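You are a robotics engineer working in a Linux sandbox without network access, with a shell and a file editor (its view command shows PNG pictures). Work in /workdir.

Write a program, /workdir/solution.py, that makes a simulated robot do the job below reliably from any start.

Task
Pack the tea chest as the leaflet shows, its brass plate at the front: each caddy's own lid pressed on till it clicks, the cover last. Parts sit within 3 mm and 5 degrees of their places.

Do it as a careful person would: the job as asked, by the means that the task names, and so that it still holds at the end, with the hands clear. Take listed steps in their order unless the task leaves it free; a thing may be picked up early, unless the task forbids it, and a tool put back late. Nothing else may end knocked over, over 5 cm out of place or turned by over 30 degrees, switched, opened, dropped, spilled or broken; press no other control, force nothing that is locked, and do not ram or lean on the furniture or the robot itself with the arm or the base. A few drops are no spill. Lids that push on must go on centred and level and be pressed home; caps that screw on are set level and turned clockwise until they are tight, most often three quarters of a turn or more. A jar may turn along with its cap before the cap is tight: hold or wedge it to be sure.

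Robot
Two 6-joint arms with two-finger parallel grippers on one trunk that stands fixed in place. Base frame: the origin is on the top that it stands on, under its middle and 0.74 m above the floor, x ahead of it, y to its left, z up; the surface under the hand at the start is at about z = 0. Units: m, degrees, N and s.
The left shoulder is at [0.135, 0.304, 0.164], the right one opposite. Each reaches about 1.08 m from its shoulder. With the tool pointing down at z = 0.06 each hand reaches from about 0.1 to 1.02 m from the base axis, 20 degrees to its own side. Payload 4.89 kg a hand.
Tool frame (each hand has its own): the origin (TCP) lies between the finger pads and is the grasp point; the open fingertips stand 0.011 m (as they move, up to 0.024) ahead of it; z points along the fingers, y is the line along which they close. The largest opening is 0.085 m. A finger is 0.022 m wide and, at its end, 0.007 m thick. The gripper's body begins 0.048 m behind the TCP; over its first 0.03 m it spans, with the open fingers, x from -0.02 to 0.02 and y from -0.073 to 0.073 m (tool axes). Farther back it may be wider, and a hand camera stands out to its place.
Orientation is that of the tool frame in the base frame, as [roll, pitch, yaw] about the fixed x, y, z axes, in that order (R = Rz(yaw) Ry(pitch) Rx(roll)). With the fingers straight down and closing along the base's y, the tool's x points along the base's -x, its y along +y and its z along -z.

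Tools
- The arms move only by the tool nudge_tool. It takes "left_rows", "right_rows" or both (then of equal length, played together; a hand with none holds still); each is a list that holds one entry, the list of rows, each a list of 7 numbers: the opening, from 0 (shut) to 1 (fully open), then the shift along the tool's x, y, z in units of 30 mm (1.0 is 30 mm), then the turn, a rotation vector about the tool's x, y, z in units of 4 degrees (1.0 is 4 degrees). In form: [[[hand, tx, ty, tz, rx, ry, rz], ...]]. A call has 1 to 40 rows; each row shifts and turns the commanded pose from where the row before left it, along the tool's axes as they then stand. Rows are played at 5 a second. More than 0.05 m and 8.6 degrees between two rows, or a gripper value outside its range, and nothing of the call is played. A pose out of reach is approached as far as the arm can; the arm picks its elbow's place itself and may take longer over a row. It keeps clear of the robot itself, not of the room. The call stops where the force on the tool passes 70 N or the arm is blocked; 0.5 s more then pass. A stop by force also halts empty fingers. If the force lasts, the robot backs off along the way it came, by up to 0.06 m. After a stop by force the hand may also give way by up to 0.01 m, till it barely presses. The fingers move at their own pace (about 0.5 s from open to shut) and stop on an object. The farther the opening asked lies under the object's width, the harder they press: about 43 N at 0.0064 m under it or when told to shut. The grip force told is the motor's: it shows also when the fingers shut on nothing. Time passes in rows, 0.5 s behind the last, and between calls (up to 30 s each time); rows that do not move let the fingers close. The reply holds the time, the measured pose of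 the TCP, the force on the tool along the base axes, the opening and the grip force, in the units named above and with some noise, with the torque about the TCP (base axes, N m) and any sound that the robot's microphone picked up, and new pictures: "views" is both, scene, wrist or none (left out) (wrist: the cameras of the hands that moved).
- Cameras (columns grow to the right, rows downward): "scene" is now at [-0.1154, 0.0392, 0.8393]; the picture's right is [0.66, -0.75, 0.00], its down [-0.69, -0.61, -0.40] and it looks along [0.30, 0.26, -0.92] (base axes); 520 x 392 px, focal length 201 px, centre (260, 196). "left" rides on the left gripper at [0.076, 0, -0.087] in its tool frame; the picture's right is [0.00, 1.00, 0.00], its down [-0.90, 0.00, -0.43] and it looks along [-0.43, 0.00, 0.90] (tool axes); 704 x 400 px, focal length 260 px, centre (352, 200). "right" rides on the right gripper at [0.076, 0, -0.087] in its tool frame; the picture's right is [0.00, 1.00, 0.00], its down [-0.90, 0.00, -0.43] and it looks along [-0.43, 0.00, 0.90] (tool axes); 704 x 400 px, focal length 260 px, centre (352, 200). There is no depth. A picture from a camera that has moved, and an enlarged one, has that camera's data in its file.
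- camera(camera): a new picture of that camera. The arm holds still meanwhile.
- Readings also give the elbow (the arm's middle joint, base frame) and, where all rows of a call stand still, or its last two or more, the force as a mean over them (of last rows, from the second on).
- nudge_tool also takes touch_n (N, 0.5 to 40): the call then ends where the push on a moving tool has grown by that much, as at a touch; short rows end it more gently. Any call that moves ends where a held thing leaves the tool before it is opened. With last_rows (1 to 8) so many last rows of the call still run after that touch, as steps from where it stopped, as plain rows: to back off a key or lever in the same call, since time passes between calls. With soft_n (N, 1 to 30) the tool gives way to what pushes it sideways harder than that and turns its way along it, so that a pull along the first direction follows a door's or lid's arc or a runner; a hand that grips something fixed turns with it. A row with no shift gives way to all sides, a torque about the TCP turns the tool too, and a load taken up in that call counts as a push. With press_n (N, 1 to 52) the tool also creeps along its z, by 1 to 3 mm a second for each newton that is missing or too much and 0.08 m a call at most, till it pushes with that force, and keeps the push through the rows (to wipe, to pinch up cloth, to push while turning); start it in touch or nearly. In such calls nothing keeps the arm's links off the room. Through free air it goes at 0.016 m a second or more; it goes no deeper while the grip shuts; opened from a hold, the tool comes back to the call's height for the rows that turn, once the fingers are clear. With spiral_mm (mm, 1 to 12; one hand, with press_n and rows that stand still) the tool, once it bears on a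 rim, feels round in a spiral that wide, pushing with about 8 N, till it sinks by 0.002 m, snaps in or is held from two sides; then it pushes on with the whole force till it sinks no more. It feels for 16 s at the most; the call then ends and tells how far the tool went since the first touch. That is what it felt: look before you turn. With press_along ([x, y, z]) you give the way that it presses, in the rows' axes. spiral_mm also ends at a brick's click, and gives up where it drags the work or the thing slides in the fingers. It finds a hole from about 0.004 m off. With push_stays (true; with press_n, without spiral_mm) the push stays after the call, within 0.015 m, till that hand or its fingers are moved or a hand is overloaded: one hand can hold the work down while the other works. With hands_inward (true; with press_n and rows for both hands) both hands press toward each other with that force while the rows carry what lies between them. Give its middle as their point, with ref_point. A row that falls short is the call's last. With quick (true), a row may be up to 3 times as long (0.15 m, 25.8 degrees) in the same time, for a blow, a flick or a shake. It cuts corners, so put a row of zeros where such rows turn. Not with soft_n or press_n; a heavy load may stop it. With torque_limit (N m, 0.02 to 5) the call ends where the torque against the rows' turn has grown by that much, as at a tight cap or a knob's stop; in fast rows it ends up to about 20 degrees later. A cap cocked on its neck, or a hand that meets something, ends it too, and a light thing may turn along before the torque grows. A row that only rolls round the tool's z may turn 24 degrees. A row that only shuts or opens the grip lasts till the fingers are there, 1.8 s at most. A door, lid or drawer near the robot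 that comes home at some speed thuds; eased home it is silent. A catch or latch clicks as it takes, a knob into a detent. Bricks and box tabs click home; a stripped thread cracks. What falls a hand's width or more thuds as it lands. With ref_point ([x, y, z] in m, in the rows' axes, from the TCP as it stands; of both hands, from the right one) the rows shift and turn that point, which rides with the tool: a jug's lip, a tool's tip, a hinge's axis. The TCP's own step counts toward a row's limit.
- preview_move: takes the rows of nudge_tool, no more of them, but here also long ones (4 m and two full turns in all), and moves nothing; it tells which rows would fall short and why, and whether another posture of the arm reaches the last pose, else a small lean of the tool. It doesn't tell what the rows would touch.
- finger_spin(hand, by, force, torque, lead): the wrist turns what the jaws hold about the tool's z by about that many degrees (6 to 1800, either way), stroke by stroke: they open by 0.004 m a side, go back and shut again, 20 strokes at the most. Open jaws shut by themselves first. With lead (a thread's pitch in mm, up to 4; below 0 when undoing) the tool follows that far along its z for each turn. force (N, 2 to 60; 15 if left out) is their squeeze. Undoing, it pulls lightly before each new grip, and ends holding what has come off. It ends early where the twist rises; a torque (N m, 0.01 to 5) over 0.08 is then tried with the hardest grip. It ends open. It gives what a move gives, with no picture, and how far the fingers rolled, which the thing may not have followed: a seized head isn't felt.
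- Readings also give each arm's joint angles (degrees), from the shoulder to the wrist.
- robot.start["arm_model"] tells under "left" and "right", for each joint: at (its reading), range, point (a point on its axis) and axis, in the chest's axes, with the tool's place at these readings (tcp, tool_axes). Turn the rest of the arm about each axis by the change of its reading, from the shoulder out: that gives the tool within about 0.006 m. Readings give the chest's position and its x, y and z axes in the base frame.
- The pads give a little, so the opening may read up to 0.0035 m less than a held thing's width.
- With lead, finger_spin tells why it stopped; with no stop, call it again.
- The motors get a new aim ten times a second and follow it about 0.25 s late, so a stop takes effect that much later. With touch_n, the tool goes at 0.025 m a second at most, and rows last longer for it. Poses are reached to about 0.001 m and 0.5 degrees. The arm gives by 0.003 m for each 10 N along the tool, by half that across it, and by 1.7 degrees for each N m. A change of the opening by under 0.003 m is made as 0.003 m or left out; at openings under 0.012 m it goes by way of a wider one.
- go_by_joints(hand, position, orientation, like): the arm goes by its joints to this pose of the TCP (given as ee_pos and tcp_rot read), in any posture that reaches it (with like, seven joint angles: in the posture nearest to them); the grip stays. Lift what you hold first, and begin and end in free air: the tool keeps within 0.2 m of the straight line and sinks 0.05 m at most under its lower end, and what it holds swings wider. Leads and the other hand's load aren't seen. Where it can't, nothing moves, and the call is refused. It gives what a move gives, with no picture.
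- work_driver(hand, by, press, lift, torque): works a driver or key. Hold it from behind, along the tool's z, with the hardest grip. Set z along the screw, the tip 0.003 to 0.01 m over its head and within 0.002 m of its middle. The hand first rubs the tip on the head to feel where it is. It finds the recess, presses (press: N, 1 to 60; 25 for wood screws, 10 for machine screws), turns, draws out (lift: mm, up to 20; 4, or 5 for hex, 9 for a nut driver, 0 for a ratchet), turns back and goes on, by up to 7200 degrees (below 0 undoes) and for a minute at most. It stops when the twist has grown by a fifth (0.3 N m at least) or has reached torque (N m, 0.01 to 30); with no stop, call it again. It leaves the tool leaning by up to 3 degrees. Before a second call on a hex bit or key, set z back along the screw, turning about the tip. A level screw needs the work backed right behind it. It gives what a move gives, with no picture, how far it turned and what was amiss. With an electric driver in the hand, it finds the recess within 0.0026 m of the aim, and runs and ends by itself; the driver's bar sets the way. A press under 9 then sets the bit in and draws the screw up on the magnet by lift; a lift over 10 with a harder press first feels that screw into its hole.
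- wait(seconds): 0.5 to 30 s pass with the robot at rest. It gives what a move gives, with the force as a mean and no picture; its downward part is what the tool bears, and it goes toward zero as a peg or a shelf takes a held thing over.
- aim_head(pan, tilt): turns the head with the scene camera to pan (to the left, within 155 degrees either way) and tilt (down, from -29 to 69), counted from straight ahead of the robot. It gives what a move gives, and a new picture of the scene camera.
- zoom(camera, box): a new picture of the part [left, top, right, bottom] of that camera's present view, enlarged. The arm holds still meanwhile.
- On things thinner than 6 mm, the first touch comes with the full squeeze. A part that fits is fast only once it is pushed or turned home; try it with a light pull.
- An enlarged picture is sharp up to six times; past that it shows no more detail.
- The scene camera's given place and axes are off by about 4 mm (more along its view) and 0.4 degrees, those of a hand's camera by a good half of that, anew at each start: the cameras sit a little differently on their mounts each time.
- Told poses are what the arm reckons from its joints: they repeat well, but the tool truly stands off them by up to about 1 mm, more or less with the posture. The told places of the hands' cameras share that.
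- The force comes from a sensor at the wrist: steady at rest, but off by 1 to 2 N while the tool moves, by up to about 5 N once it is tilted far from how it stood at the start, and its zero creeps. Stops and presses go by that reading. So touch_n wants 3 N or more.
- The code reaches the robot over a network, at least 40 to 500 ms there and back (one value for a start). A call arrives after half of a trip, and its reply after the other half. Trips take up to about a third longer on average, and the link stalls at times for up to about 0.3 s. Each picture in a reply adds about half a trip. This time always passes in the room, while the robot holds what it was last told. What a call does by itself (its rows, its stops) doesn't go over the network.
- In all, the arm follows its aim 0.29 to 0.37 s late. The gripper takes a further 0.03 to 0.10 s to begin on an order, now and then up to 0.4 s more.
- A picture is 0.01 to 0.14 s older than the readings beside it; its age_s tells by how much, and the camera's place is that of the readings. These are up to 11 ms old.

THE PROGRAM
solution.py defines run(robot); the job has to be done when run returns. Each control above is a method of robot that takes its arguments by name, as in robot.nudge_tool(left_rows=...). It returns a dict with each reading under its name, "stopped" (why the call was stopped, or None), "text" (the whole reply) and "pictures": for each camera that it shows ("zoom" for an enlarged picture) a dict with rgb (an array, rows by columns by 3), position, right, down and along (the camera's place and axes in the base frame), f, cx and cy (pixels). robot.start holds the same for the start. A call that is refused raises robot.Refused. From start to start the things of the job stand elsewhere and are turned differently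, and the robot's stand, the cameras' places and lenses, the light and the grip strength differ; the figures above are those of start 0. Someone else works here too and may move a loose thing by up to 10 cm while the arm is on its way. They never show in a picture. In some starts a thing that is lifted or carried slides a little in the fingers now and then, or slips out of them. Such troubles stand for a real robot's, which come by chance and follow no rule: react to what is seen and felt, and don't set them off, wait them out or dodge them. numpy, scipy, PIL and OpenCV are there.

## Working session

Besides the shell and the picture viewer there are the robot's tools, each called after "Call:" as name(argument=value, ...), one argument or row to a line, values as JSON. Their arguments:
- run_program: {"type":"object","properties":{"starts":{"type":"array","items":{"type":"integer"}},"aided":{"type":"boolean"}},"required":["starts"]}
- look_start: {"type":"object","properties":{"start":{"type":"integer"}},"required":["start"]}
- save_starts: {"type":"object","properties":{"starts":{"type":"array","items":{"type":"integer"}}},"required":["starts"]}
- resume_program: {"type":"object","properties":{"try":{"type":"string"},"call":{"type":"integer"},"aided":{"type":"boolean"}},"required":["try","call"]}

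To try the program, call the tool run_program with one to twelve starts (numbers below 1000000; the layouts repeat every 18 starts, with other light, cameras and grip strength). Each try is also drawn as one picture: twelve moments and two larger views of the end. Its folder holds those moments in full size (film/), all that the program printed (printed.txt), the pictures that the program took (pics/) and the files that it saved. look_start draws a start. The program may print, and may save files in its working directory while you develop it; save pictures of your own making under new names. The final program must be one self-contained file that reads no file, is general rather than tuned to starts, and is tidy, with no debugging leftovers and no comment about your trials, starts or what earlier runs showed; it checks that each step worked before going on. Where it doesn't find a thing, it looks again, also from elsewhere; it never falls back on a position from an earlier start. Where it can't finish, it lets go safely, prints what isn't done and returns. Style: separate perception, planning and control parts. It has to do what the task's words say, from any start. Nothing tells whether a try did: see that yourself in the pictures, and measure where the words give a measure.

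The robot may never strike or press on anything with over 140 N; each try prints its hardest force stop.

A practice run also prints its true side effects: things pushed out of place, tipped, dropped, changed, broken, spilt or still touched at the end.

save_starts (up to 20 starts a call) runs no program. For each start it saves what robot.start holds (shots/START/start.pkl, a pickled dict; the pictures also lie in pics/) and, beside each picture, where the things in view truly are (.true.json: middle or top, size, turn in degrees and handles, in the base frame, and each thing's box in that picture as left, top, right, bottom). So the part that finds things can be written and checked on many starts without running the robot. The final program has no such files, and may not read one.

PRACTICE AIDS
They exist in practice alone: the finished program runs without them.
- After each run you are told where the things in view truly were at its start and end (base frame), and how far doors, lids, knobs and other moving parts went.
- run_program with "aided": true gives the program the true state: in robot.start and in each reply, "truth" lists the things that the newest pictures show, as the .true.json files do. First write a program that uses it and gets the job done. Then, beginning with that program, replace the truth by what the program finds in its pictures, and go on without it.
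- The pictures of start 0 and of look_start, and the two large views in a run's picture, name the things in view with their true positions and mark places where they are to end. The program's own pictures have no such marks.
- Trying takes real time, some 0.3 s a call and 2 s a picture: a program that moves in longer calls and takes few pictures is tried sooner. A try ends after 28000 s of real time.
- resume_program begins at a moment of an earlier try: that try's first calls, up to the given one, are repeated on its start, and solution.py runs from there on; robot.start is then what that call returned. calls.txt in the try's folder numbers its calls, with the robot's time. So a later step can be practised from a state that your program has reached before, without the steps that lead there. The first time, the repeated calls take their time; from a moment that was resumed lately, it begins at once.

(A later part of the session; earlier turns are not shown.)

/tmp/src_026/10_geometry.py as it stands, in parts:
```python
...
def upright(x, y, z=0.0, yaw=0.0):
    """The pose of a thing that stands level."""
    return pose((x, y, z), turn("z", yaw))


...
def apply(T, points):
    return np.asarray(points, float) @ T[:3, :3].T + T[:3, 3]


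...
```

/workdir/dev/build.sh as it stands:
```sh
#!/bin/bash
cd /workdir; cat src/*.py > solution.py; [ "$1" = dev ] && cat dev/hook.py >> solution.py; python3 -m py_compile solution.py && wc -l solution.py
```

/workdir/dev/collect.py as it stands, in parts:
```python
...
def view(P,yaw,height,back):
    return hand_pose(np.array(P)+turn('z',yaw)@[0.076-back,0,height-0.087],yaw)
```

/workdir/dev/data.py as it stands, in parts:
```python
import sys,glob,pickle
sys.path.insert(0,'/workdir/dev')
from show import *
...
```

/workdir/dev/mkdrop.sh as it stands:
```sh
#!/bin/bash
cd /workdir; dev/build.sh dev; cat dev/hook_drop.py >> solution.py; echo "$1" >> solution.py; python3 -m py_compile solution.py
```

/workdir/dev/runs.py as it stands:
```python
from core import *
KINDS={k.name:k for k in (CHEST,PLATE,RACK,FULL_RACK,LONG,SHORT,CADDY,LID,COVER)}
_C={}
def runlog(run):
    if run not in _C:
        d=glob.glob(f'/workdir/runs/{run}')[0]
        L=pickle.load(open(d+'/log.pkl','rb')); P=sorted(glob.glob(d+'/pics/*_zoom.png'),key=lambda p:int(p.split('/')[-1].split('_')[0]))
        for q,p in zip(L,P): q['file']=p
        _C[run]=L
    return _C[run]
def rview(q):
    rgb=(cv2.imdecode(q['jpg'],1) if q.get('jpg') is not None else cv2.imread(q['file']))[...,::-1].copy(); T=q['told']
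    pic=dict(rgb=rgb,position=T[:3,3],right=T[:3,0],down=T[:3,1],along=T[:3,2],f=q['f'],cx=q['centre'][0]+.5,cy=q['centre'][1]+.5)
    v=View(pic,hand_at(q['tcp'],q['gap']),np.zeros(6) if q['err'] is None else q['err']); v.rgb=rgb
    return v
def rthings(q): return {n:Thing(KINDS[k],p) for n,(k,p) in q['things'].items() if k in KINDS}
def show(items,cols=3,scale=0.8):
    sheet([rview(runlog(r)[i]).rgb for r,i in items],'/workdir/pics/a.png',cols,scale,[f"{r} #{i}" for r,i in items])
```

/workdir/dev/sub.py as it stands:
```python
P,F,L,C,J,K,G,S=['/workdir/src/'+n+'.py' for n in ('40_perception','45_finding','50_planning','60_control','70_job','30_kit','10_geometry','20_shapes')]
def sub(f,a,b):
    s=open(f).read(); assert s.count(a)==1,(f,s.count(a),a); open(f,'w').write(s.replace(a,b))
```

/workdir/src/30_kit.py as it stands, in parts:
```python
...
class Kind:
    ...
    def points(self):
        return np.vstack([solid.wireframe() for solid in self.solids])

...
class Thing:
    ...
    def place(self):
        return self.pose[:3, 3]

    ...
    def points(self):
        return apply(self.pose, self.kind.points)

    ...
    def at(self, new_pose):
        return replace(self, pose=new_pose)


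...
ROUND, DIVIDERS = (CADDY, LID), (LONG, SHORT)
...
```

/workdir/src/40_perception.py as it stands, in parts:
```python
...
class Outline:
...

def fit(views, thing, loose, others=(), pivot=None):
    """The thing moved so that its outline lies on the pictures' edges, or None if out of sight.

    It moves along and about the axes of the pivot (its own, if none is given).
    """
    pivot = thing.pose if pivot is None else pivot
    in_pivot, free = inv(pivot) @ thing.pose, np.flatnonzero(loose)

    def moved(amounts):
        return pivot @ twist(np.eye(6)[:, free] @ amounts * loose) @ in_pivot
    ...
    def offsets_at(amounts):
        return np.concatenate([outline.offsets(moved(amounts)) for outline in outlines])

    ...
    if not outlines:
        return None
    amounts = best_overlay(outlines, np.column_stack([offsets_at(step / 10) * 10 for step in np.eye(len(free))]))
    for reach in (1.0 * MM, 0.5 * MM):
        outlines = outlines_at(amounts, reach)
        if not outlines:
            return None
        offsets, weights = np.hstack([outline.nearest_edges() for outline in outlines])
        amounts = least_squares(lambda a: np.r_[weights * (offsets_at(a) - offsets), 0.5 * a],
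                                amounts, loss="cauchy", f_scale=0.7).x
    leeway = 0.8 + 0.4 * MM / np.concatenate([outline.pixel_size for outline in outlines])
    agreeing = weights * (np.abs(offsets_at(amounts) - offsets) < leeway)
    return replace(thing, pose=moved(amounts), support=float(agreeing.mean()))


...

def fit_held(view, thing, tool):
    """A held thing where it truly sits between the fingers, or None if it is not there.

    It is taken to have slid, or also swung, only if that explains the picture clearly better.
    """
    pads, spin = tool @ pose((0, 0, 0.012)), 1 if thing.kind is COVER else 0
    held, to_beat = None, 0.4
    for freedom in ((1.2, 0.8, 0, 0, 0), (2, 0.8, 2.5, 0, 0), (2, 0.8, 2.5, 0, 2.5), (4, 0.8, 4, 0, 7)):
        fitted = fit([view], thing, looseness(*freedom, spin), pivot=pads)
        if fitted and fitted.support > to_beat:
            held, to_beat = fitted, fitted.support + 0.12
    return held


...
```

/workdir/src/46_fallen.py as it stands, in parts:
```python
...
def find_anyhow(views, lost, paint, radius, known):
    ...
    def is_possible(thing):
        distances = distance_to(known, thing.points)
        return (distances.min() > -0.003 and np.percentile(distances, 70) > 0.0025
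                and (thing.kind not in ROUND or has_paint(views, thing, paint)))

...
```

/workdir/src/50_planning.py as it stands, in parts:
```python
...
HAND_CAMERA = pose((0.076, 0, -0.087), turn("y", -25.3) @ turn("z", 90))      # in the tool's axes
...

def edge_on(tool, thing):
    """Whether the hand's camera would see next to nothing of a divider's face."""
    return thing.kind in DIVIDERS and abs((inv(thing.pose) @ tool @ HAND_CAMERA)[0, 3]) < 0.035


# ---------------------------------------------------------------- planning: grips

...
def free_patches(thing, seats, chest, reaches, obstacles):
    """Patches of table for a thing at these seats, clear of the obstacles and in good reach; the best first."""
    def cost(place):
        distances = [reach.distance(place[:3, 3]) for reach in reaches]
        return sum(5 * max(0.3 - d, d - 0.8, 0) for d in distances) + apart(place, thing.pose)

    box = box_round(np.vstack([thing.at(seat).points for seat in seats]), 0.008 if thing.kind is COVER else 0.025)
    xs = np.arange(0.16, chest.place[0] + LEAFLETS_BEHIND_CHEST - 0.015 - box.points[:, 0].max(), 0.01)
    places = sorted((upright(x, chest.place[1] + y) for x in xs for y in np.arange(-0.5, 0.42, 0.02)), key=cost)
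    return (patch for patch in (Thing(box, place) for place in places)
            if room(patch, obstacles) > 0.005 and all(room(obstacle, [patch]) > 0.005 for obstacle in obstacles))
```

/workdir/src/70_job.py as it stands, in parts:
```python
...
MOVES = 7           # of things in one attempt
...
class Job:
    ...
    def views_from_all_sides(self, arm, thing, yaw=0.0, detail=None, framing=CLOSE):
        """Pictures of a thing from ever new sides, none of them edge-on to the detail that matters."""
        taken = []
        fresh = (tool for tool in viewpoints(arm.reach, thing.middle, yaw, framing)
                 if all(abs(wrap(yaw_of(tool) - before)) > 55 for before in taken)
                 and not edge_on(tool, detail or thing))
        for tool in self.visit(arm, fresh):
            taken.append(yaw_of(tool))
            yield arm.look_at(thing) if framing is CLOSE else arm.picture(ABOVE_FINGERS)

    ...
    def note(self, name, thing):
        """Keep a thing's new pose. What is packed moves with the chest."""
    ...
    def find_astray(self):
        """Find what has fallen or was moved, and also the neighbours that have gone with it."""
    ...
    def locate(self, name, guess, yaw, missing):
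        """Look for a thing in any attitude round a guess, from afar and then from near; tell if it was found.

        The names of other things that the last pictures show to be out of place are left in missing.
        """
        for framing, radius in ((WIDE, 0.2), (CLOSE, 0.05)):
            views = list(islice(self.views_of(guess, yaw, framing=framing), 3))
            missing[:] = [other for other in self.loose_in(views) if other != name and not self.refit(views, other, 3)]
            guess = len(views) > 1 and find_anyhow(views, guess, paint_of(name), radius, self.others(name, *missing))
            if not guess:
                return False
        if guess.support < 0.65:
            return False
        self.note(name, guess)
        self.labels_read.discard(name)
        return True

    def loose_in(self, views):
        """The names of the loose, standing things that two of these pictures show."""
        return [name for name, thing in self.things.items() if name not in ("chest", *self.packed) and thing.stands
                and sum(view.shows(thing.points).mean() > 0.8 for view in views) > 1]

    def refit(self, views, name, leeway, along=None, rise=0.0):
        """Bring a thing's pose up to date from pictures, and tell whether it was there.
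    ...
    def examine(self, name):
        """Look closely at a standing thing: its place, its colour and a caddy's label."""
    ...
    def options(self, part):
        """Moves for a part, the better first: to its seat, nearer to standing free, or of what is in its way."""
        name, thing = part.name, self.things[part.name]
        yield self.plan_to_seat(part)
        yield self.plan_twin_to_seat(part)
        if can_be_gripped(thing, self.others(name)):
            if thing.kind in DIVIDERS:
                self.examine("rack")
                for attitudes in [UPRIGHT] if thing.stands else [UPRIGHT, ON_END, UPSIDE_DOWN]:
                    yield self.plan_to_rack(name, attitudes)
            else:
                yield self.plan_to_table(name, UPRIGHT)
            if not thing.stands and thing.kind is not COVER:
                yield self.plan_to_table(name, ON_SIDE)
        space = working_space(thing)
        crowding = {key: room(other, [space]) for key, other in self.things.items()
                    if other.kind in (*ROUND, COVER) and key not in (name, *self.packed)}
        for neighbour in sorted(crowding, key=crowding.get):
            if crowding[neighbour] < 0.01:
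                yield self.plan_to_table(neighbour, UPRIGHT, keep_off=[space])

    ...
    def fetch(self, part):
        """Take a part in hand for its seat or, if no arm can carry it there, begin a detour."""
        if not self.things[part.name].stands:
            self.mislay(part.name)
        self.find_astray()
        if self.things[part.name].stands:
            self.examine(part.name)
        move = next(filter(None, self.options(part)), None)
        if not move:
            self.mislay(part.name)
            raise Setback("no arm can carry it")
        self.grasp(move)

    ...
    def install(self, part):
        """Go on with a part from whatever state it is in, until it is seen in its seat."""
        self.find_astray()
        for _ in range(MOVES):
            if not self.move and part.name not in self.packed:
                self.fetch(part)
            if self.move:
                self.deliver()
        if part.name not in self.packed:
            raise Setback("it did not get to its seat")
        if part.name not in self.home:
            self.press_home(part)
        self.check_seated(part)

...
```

View /workdir/pics/a.png

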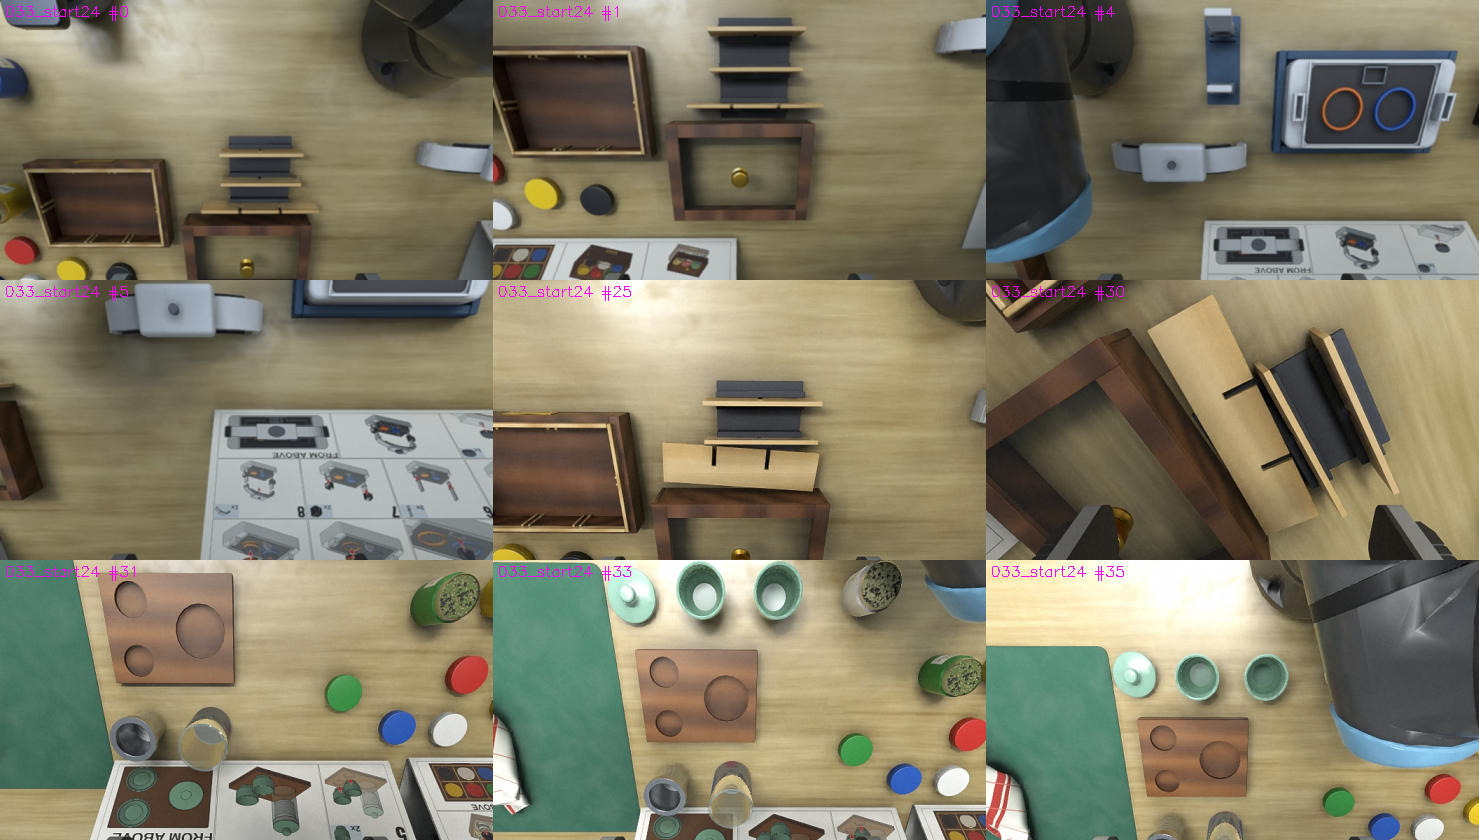

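View /workdir/runs/033_start24/film.png

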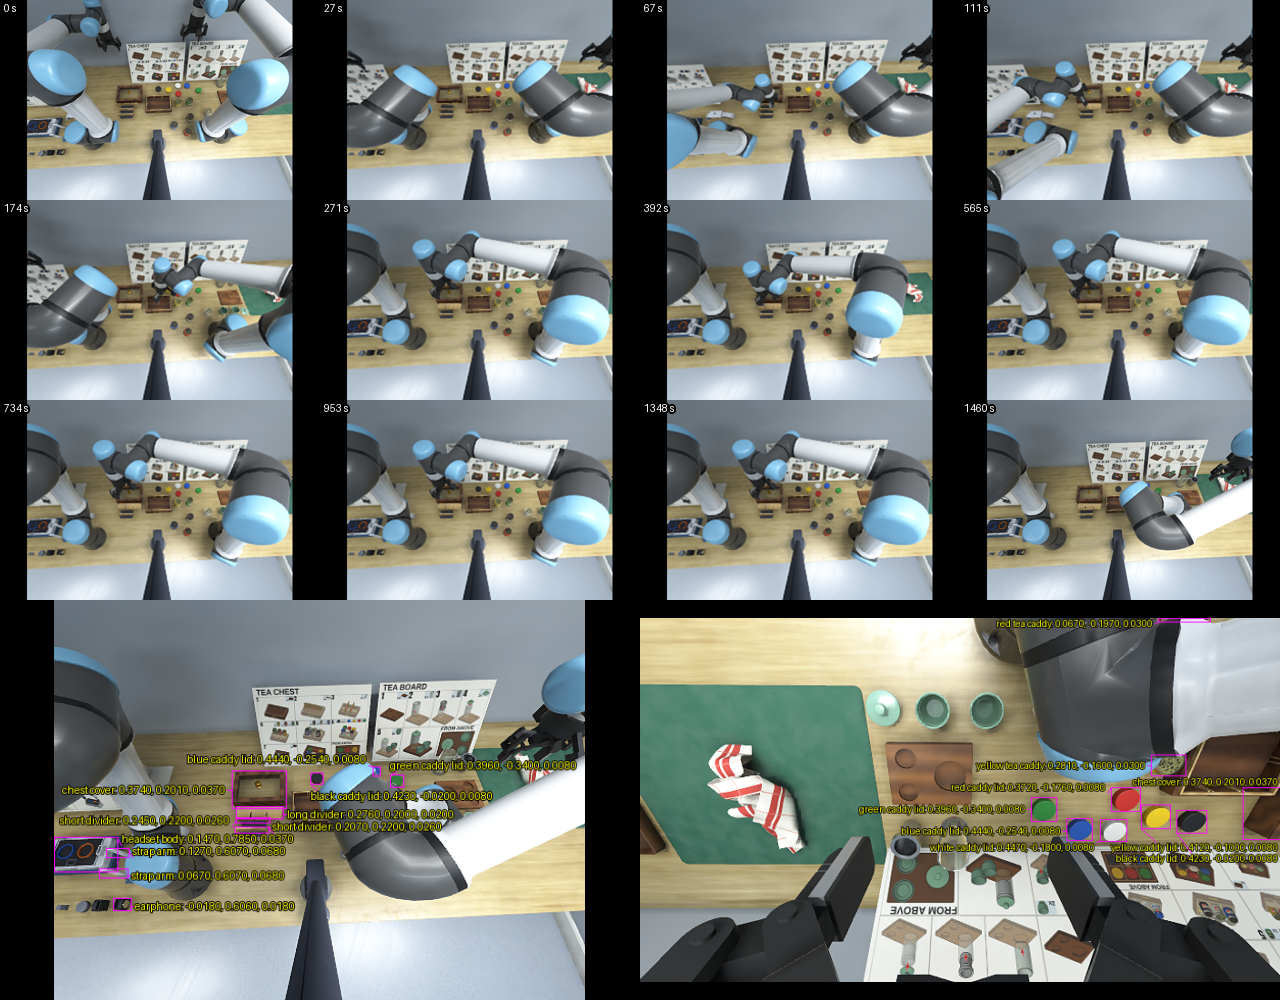

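```bash
cd /workdir/dev && cat > /tmp/e1.py <<'E'
import sys; sys.path.insert(0,'/workdir/dev')
from sub import *
sub(P,'''        amounts = least_squares(lambda a: np.r_[weights * (offsets_at(a) - offsets), 0.5 * a],
                                amounts, loss="cauchy", f_scale=0.7).x
''','''        amounts = least_squares(lambda a: np.r_[damped(weights * (offsets_at(a) - offsets)), 0.5 * a], amounts).x
''')
sub(P,'''def fit(views, thing, loose, others=(), pivot=None):
''','''def damped(misses):
    """Misses in pixels, scaled so that the large ones of stray edges count little."""
    return 0.7 * np.sign(misses) * np.sqrt(np.log1p((misses / 0.7) ** 2))


def fit(views, thing, loose, others=(), pivot=None):
''')
sub(P,'''    It is taken to have slid, or also swung, only if that explains the picture clearly better.
    """
''','''    It is taken to have slid, or also swung, only if that explains the picture clearly better.
    A divider that is seen edge-on shows too little for that.
    """
''')
sub(P,'''            held, to_beat = fitted, fitted.support + 0.12
''','''            held, to_beat = fitted, 1 if edge_on(view.eye, thing) else fitted.support + 0.12
''')
sub(P,'''def fit_held(view''','''def edge_on(eye, thing):
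    """Whether an eye sees next to nothing of a divider's face."""
    return thing.kind in DIVIDERS and abs(apply(inv(thing.pose), eye)[0]) < 0.035


def fit_held(view''')
sub(L,'''def edge_on(tool, thing):
    """Whether the hand's camera would see next to nothing of a divider's face."""
    return thing.kind in DIVIDERS and abs((inv(thing.pose) @ tool @ HAND_CAMERA)[0, 3]) < 0.035


''','')
sub(J,'not edge_on(tool, detail or thing))','not edge_on(apply(tool, HAND_CAMERA[:3, 3]), detail or thing))')
sub(L,'''    places = sorted((upright(x, chest.place[1] + y) for x in xs for y in np.arange(-0.5, 0.42, 0.02)), key=cost)
''','''    ys = chest.place[1] + np.arange(-0.5, 0.39 + box.points[:, 1].max(), 0.02)
    places = sorted((upright(x, y) for x in xs for y in ys), key=cost)
''')
sub(J,'''                self.examine("rack")
''','')
sub(J,'''if name not in ("chest", *self.packed) and thing.stands''','''if name not in ("chest", "rack", *self.packed) and thing.stands''')
sub(J,'''        self.find_astray()
        for _ in range(MOVES):
            if not self.move and part.name not in self.packed:
                self.fetch(part)
''','''        for _ in range(MOVES):
            if not self.move and part.name not in self.packed:
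                self.fetch(part)
            self.find_astray()
''')
sub(J,'''        self.note(name, guess)
        self.labels_read.discard(name)
        return True
''','''        self.note(name, guess)
        self.labels_read.discard(name)
        missing[:] = [other for other in missing if not self.refit(views, other, 3)]
        return True
''')
sub('/workdir/src/46_fallen.py','''        return (distances.min() > -0.003 and np.percentile(distances, 70) > 0.0025
''','''        return (min(distances.min(), thing.points[:, 2].min()) > -0.003 and np.percentile(distances, 70) > 0.0025
''')
E
python3 /tmp/e1.py; cat t_plan.py | cut -c1-220; ls
```

```text
import sys,glob,time,pickle
for f in sorted(glob.glob('/workdir/src/*.py')): exec(compile(open(f).read(),f,'exec'))
np.set_printoptions(precision=2,suppress=True,linewidth=170)
KINDS={k.name:k for k in (CHEST,PLATE,RACK,FULL_RACK,LONG,SHORT,CADDY,LID,COVER)}
class R:
    Refused=KeyError
    start={f'{s}_{k}':v for s,y in (('left',.3),('right',-.3)) for k,v in dict(ee_pos=[.5,y,.3],tcp_rot=[180,0,180],finger_gap=.085,wrist_force=[0,0,0],wrist_torque=[0,0,0]).items()}
class V:
    def frames(s,p): return np.ones(1,bool)
Arm.can_follow=lambda s,l:True
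Job.calibrate=lambda s,a:None
def _take(s,arm,*p): s.other(arm).station=max(s.other(arm).station,s.other(arm).reach.station_clear_of(p)); arm.station=0; s.arm=arm
Job.take=_take; Job.examine=lambda s,n:s.labels_read.add(n); Job.survey=lambda s,*a:[V()]
def is_bare(*a): return True
def mk(W,packed):
    j=Job(R()); j.things=dict(W); j.note('chest',j.things['chest']); j.packed=set(packed); return j
def lean(T): return f"{np.degrees(np.arcsin(T[2,0])):.0f}/{np.degrees(np.arcsin(T[2,1])):.0f}y{yaw_of(T):.0f}"
def solve(j,name,most=7):
    part=next(p for p in LEAFLET if p.name==name); out=[]
    for _ in range(most):
        if j.things[name].stands: j.labels_read.add(name)
        m=next(filter(None,j.options(part)),None)
        if not m: out.append('STUCK'); break
        g=j.pose_of(m.base)@m.seat; j.note(m.name,j.things[m.name].at(g))
        if m.base not in (None,'rack'): out.append('SEAT'); j.packed.add(name); break
        out.append(f"{m.arm.side[0]}:{'' if m.name==name else m.name+'>'}{m.base or 'tab'} t{tilt_of(g):.0f} w{m.carry.grip.width*1000:.0f}{'g'*m.carry.grip.grounded}{'R%.0f'%tilt_of(m.carry.grip.righting) if tilt_of(m.c
    return out
if __name__=='__main__':
    RES={**pickle.load(open('keep/r1.pkl','rb')),**pickle.load(open('keep/r2.pkl','rb'))}
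    for n in eval(sys.argv[1]):
        if n not in RES: continue
        name,p,W,packed=RES[n]; W={k:Thing(KINDS[a],b) for k,(a,b) in W.items()}
        part=next(q for q in LEAFLET if q.name==name); W[name]=Thing(part.kind,p)
        if part.kind is LID: c=name.replace('lid','caddy'); W[c]=Thing(CADDY,W['chest'].pose@at_height(part.seat,FLOOR)); packed={*packed,c}
        t0=time.time(); print(n,name[:8],f"t{tilt_of(p):.0f} z{W[name].middle[2]*1000:.0f}",' | '.join(solve(j:=mk(W,packed),name)+(solve(j,'second short divider') if name[0]=='f' and 'second short divider' in W and not 
backup
base0.py
build.sh
caddies.pkl
cal.pkl
col.pkl
collect.py
core.py
core0.py
data.py
drops.py
found.pkl
hook.py
hook_collect.py
hook_drop.py
hook_insert.py
keep
meas_chest.py
mk.sh
mkdrop.sh
p5.pkl
probes.py
run_collect.py
run_lid.py
run_phys.py
runloc.sh
runs.py
show.py
sub.py
t.py
t_bare.py
t_box.py
t_cal.py
t_cal2.py
t_col.py
t_dims.py
t_feat.py
t_find.py
t_held2.py
t_lab0.py
t_loc.py
t_loc2.py
t_loc3.py
t_neg.py
t_paint.py
t_plan.py
t_plan2.py
t_plate2.py
t_push.py
t_tint.py
```

```bash
cd /workdir/dev && cat > t_refit.py <<'E'
from runs import *
import sys
n=0; D=[]
for run in sys.argv[1:]:
    L=runlog(run)
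    for i,q in enumerate(L):
        if not q['fits'] or q.get('jpg') is None: continue
        v=rview(q)
        for kind,p0,loose,pivot,p1,oth in q['fits']:
            if p1 is None or kind not in KINDS: continue
            t=Thing(KINDS[kind],p0); r=fit([v],t,loose,[Thing(KINDS[k],p) for k,p in oth if k in KINDS],pivot)
            if r is None: print(run,i,kind,'None'); continue
            d=np.abs(r.points-t.at(p1).points).max()*1000; D.append(d)
            if d>0.7: print(run,i,kind,f"{d:.1f} s{r.support:.2f}",'old',(t.at(p1).middle-t.middle)*1000,'new',(r.middle-t.middle)*1000,np.count_nonzero(loose))
print(len(D),np.percentile(D,[50,90,99]))
E
time python3 t_refit.py 033_start21 030_start20 031_start6 027_start30 2>&1 | cut -c1-200
```

```text
033_start21 37 short divider 4.3 s0.83 old [ 2.77  0.53 -8.97] new [ 1.4   0.72 -4.64] 3
033_start21 37 short divider 3.5 s0.85 old [ 2.72  0.52 -9.19] new [ 1.92  0.64 -6.65] 4
033_start21 38 short divider 2.3 s0.85 old [ 1.9  -0.39 -6.51] new [ 1.15 -0.29 -4.19] 3
033_start21 38 short divider 2.4 s0.86 old [ 1.72 -0.41 -7.43] new [ 1.18 -0.33 -5.67] 4
033_start21 56 short divider 7.7 s0.70 old [  1.31 -12.95   0.02] new [ 1.27 -5.29  0.01] 2
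033_start21 56 short divider 0.8 s0.93 old [ 0.88 -1.61 -7.62] new [ 0.85 -1.41 -7.65] 4
033_start21 56 short divider 0.9 s0.96 old [  0.66   1.3  -11.63] new [  0.71   0.56 -10.7 ] 4
033_start21 59 short divider 5.0 s0.96 old [  0.67  -0.71 -20.82] new [  0.72  -0.46 -15.86] 3
033_start21 59 short divider 6.1 s0.96 old [  0.52  -0.71 -21.17] new [  0.74  -0.46 -15.82] 4
033_start21 59 short divider 2.2 s0.96 old [  0.66  -0.71 -20.87] new [  0.69  -0.6  -18.76] 4
033_start21 69 short divider 1.9 s0.85 old [ 2.95  0.53 -5.7 ] new [ 2.27  0.63 -3.79] 3
033_start21 69 short divider 3.9 s0.86 old [ 3.07  0.51 -6.23] new [ 0.55  0.71 -4.35] 4
033_start21 69 short divider 3.8 s0.84 old [ 3.53  0.45 -7.58] new [ 0.94  0.64 -5.72] 4
030_start20 15 chest 1.6 s0.93 old [-1.34 -1.98  2.94] new [-2.95 -2.21  3.4 ] 4
030_start20 15 chest 1.1 s0.93 old [-1.93 -1.53  3.39] new [-2.95 -2.21  3.4 ] 4
030_start20 40 chest 7.5 s0.90 old [-1.06  1.96 -1.64] new [-2.36  0.69  5.83] 4
030_start20 40 chest 2.8 s0.90 old [-0.43 -2.11  5.66] new [-2.36  0.69  5.83] 4
Traceback (most recent call last):
  File "/workdir/dev/t_refit.py", line 5, in <module>
    L=runlog(run)
  File "/workdir/dev/runs.py", line 7, in runlog
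    L=pickle.load(open(d+'/log.pkl','rb')); P=sorted(glob.glob(d+'/pics/*_zoom.png'),key=lambda p:int(p.split('/')[-1].split('_')[0]))
                  ~~~~^^^^^^^^^^^^^^^^^^^
FileNotFoundError: [Errno 2] No such file or directory: '/workdir/runs/031_start6/log.pkl'
real	0m6.610s
user	0m8.692s
sys	0m0.150s
```

```bash
cd /workdir/dev && python3 t_refit.py 030_start19 030_start25 030_start28 027_start30 032_start24 2>&1 | grep -v chest | cut -c1-200; cd /workdir; dev/mkdrop.sh '_P = {LONG: .5, SHORT: .9}; _MOST = 3; _ONLY = DIVIDERS'
```

```text
030_start19 17 short divider 1.7 s0.86 old [ 2.62  0.58 -3.07] new [ 1.16  0.6  -2.21] 4
030_start19 21 short divider 1.4 s0.69 old [ 0.06  0.94 -1.63] new [ 1.51  0.96 -2.77] 3
030_start19 25 caddy 2.8 s0.06 old [-1.73  1.36  0.  ] new [-1.12 -1.45  0.  ] 2
030_start25 17 short divider 1.3 s0.90 old [ 0.02 -1.22 -0.11] new [-1.29 -1.21 -0.26] 3
030_start25 17 short divider 1.6 s0.93 old [ 0.13 -1.24 -0.97] new [ 0.41 -1.23 -0.29] 4
030_start28 21 short divider 1.6 s0.91 old [-1.72 -0.63 -3.69] new [-1.67 -0.61 -2.83] 4
231 [0.   0.12 2.64]
2372 solution.py
```

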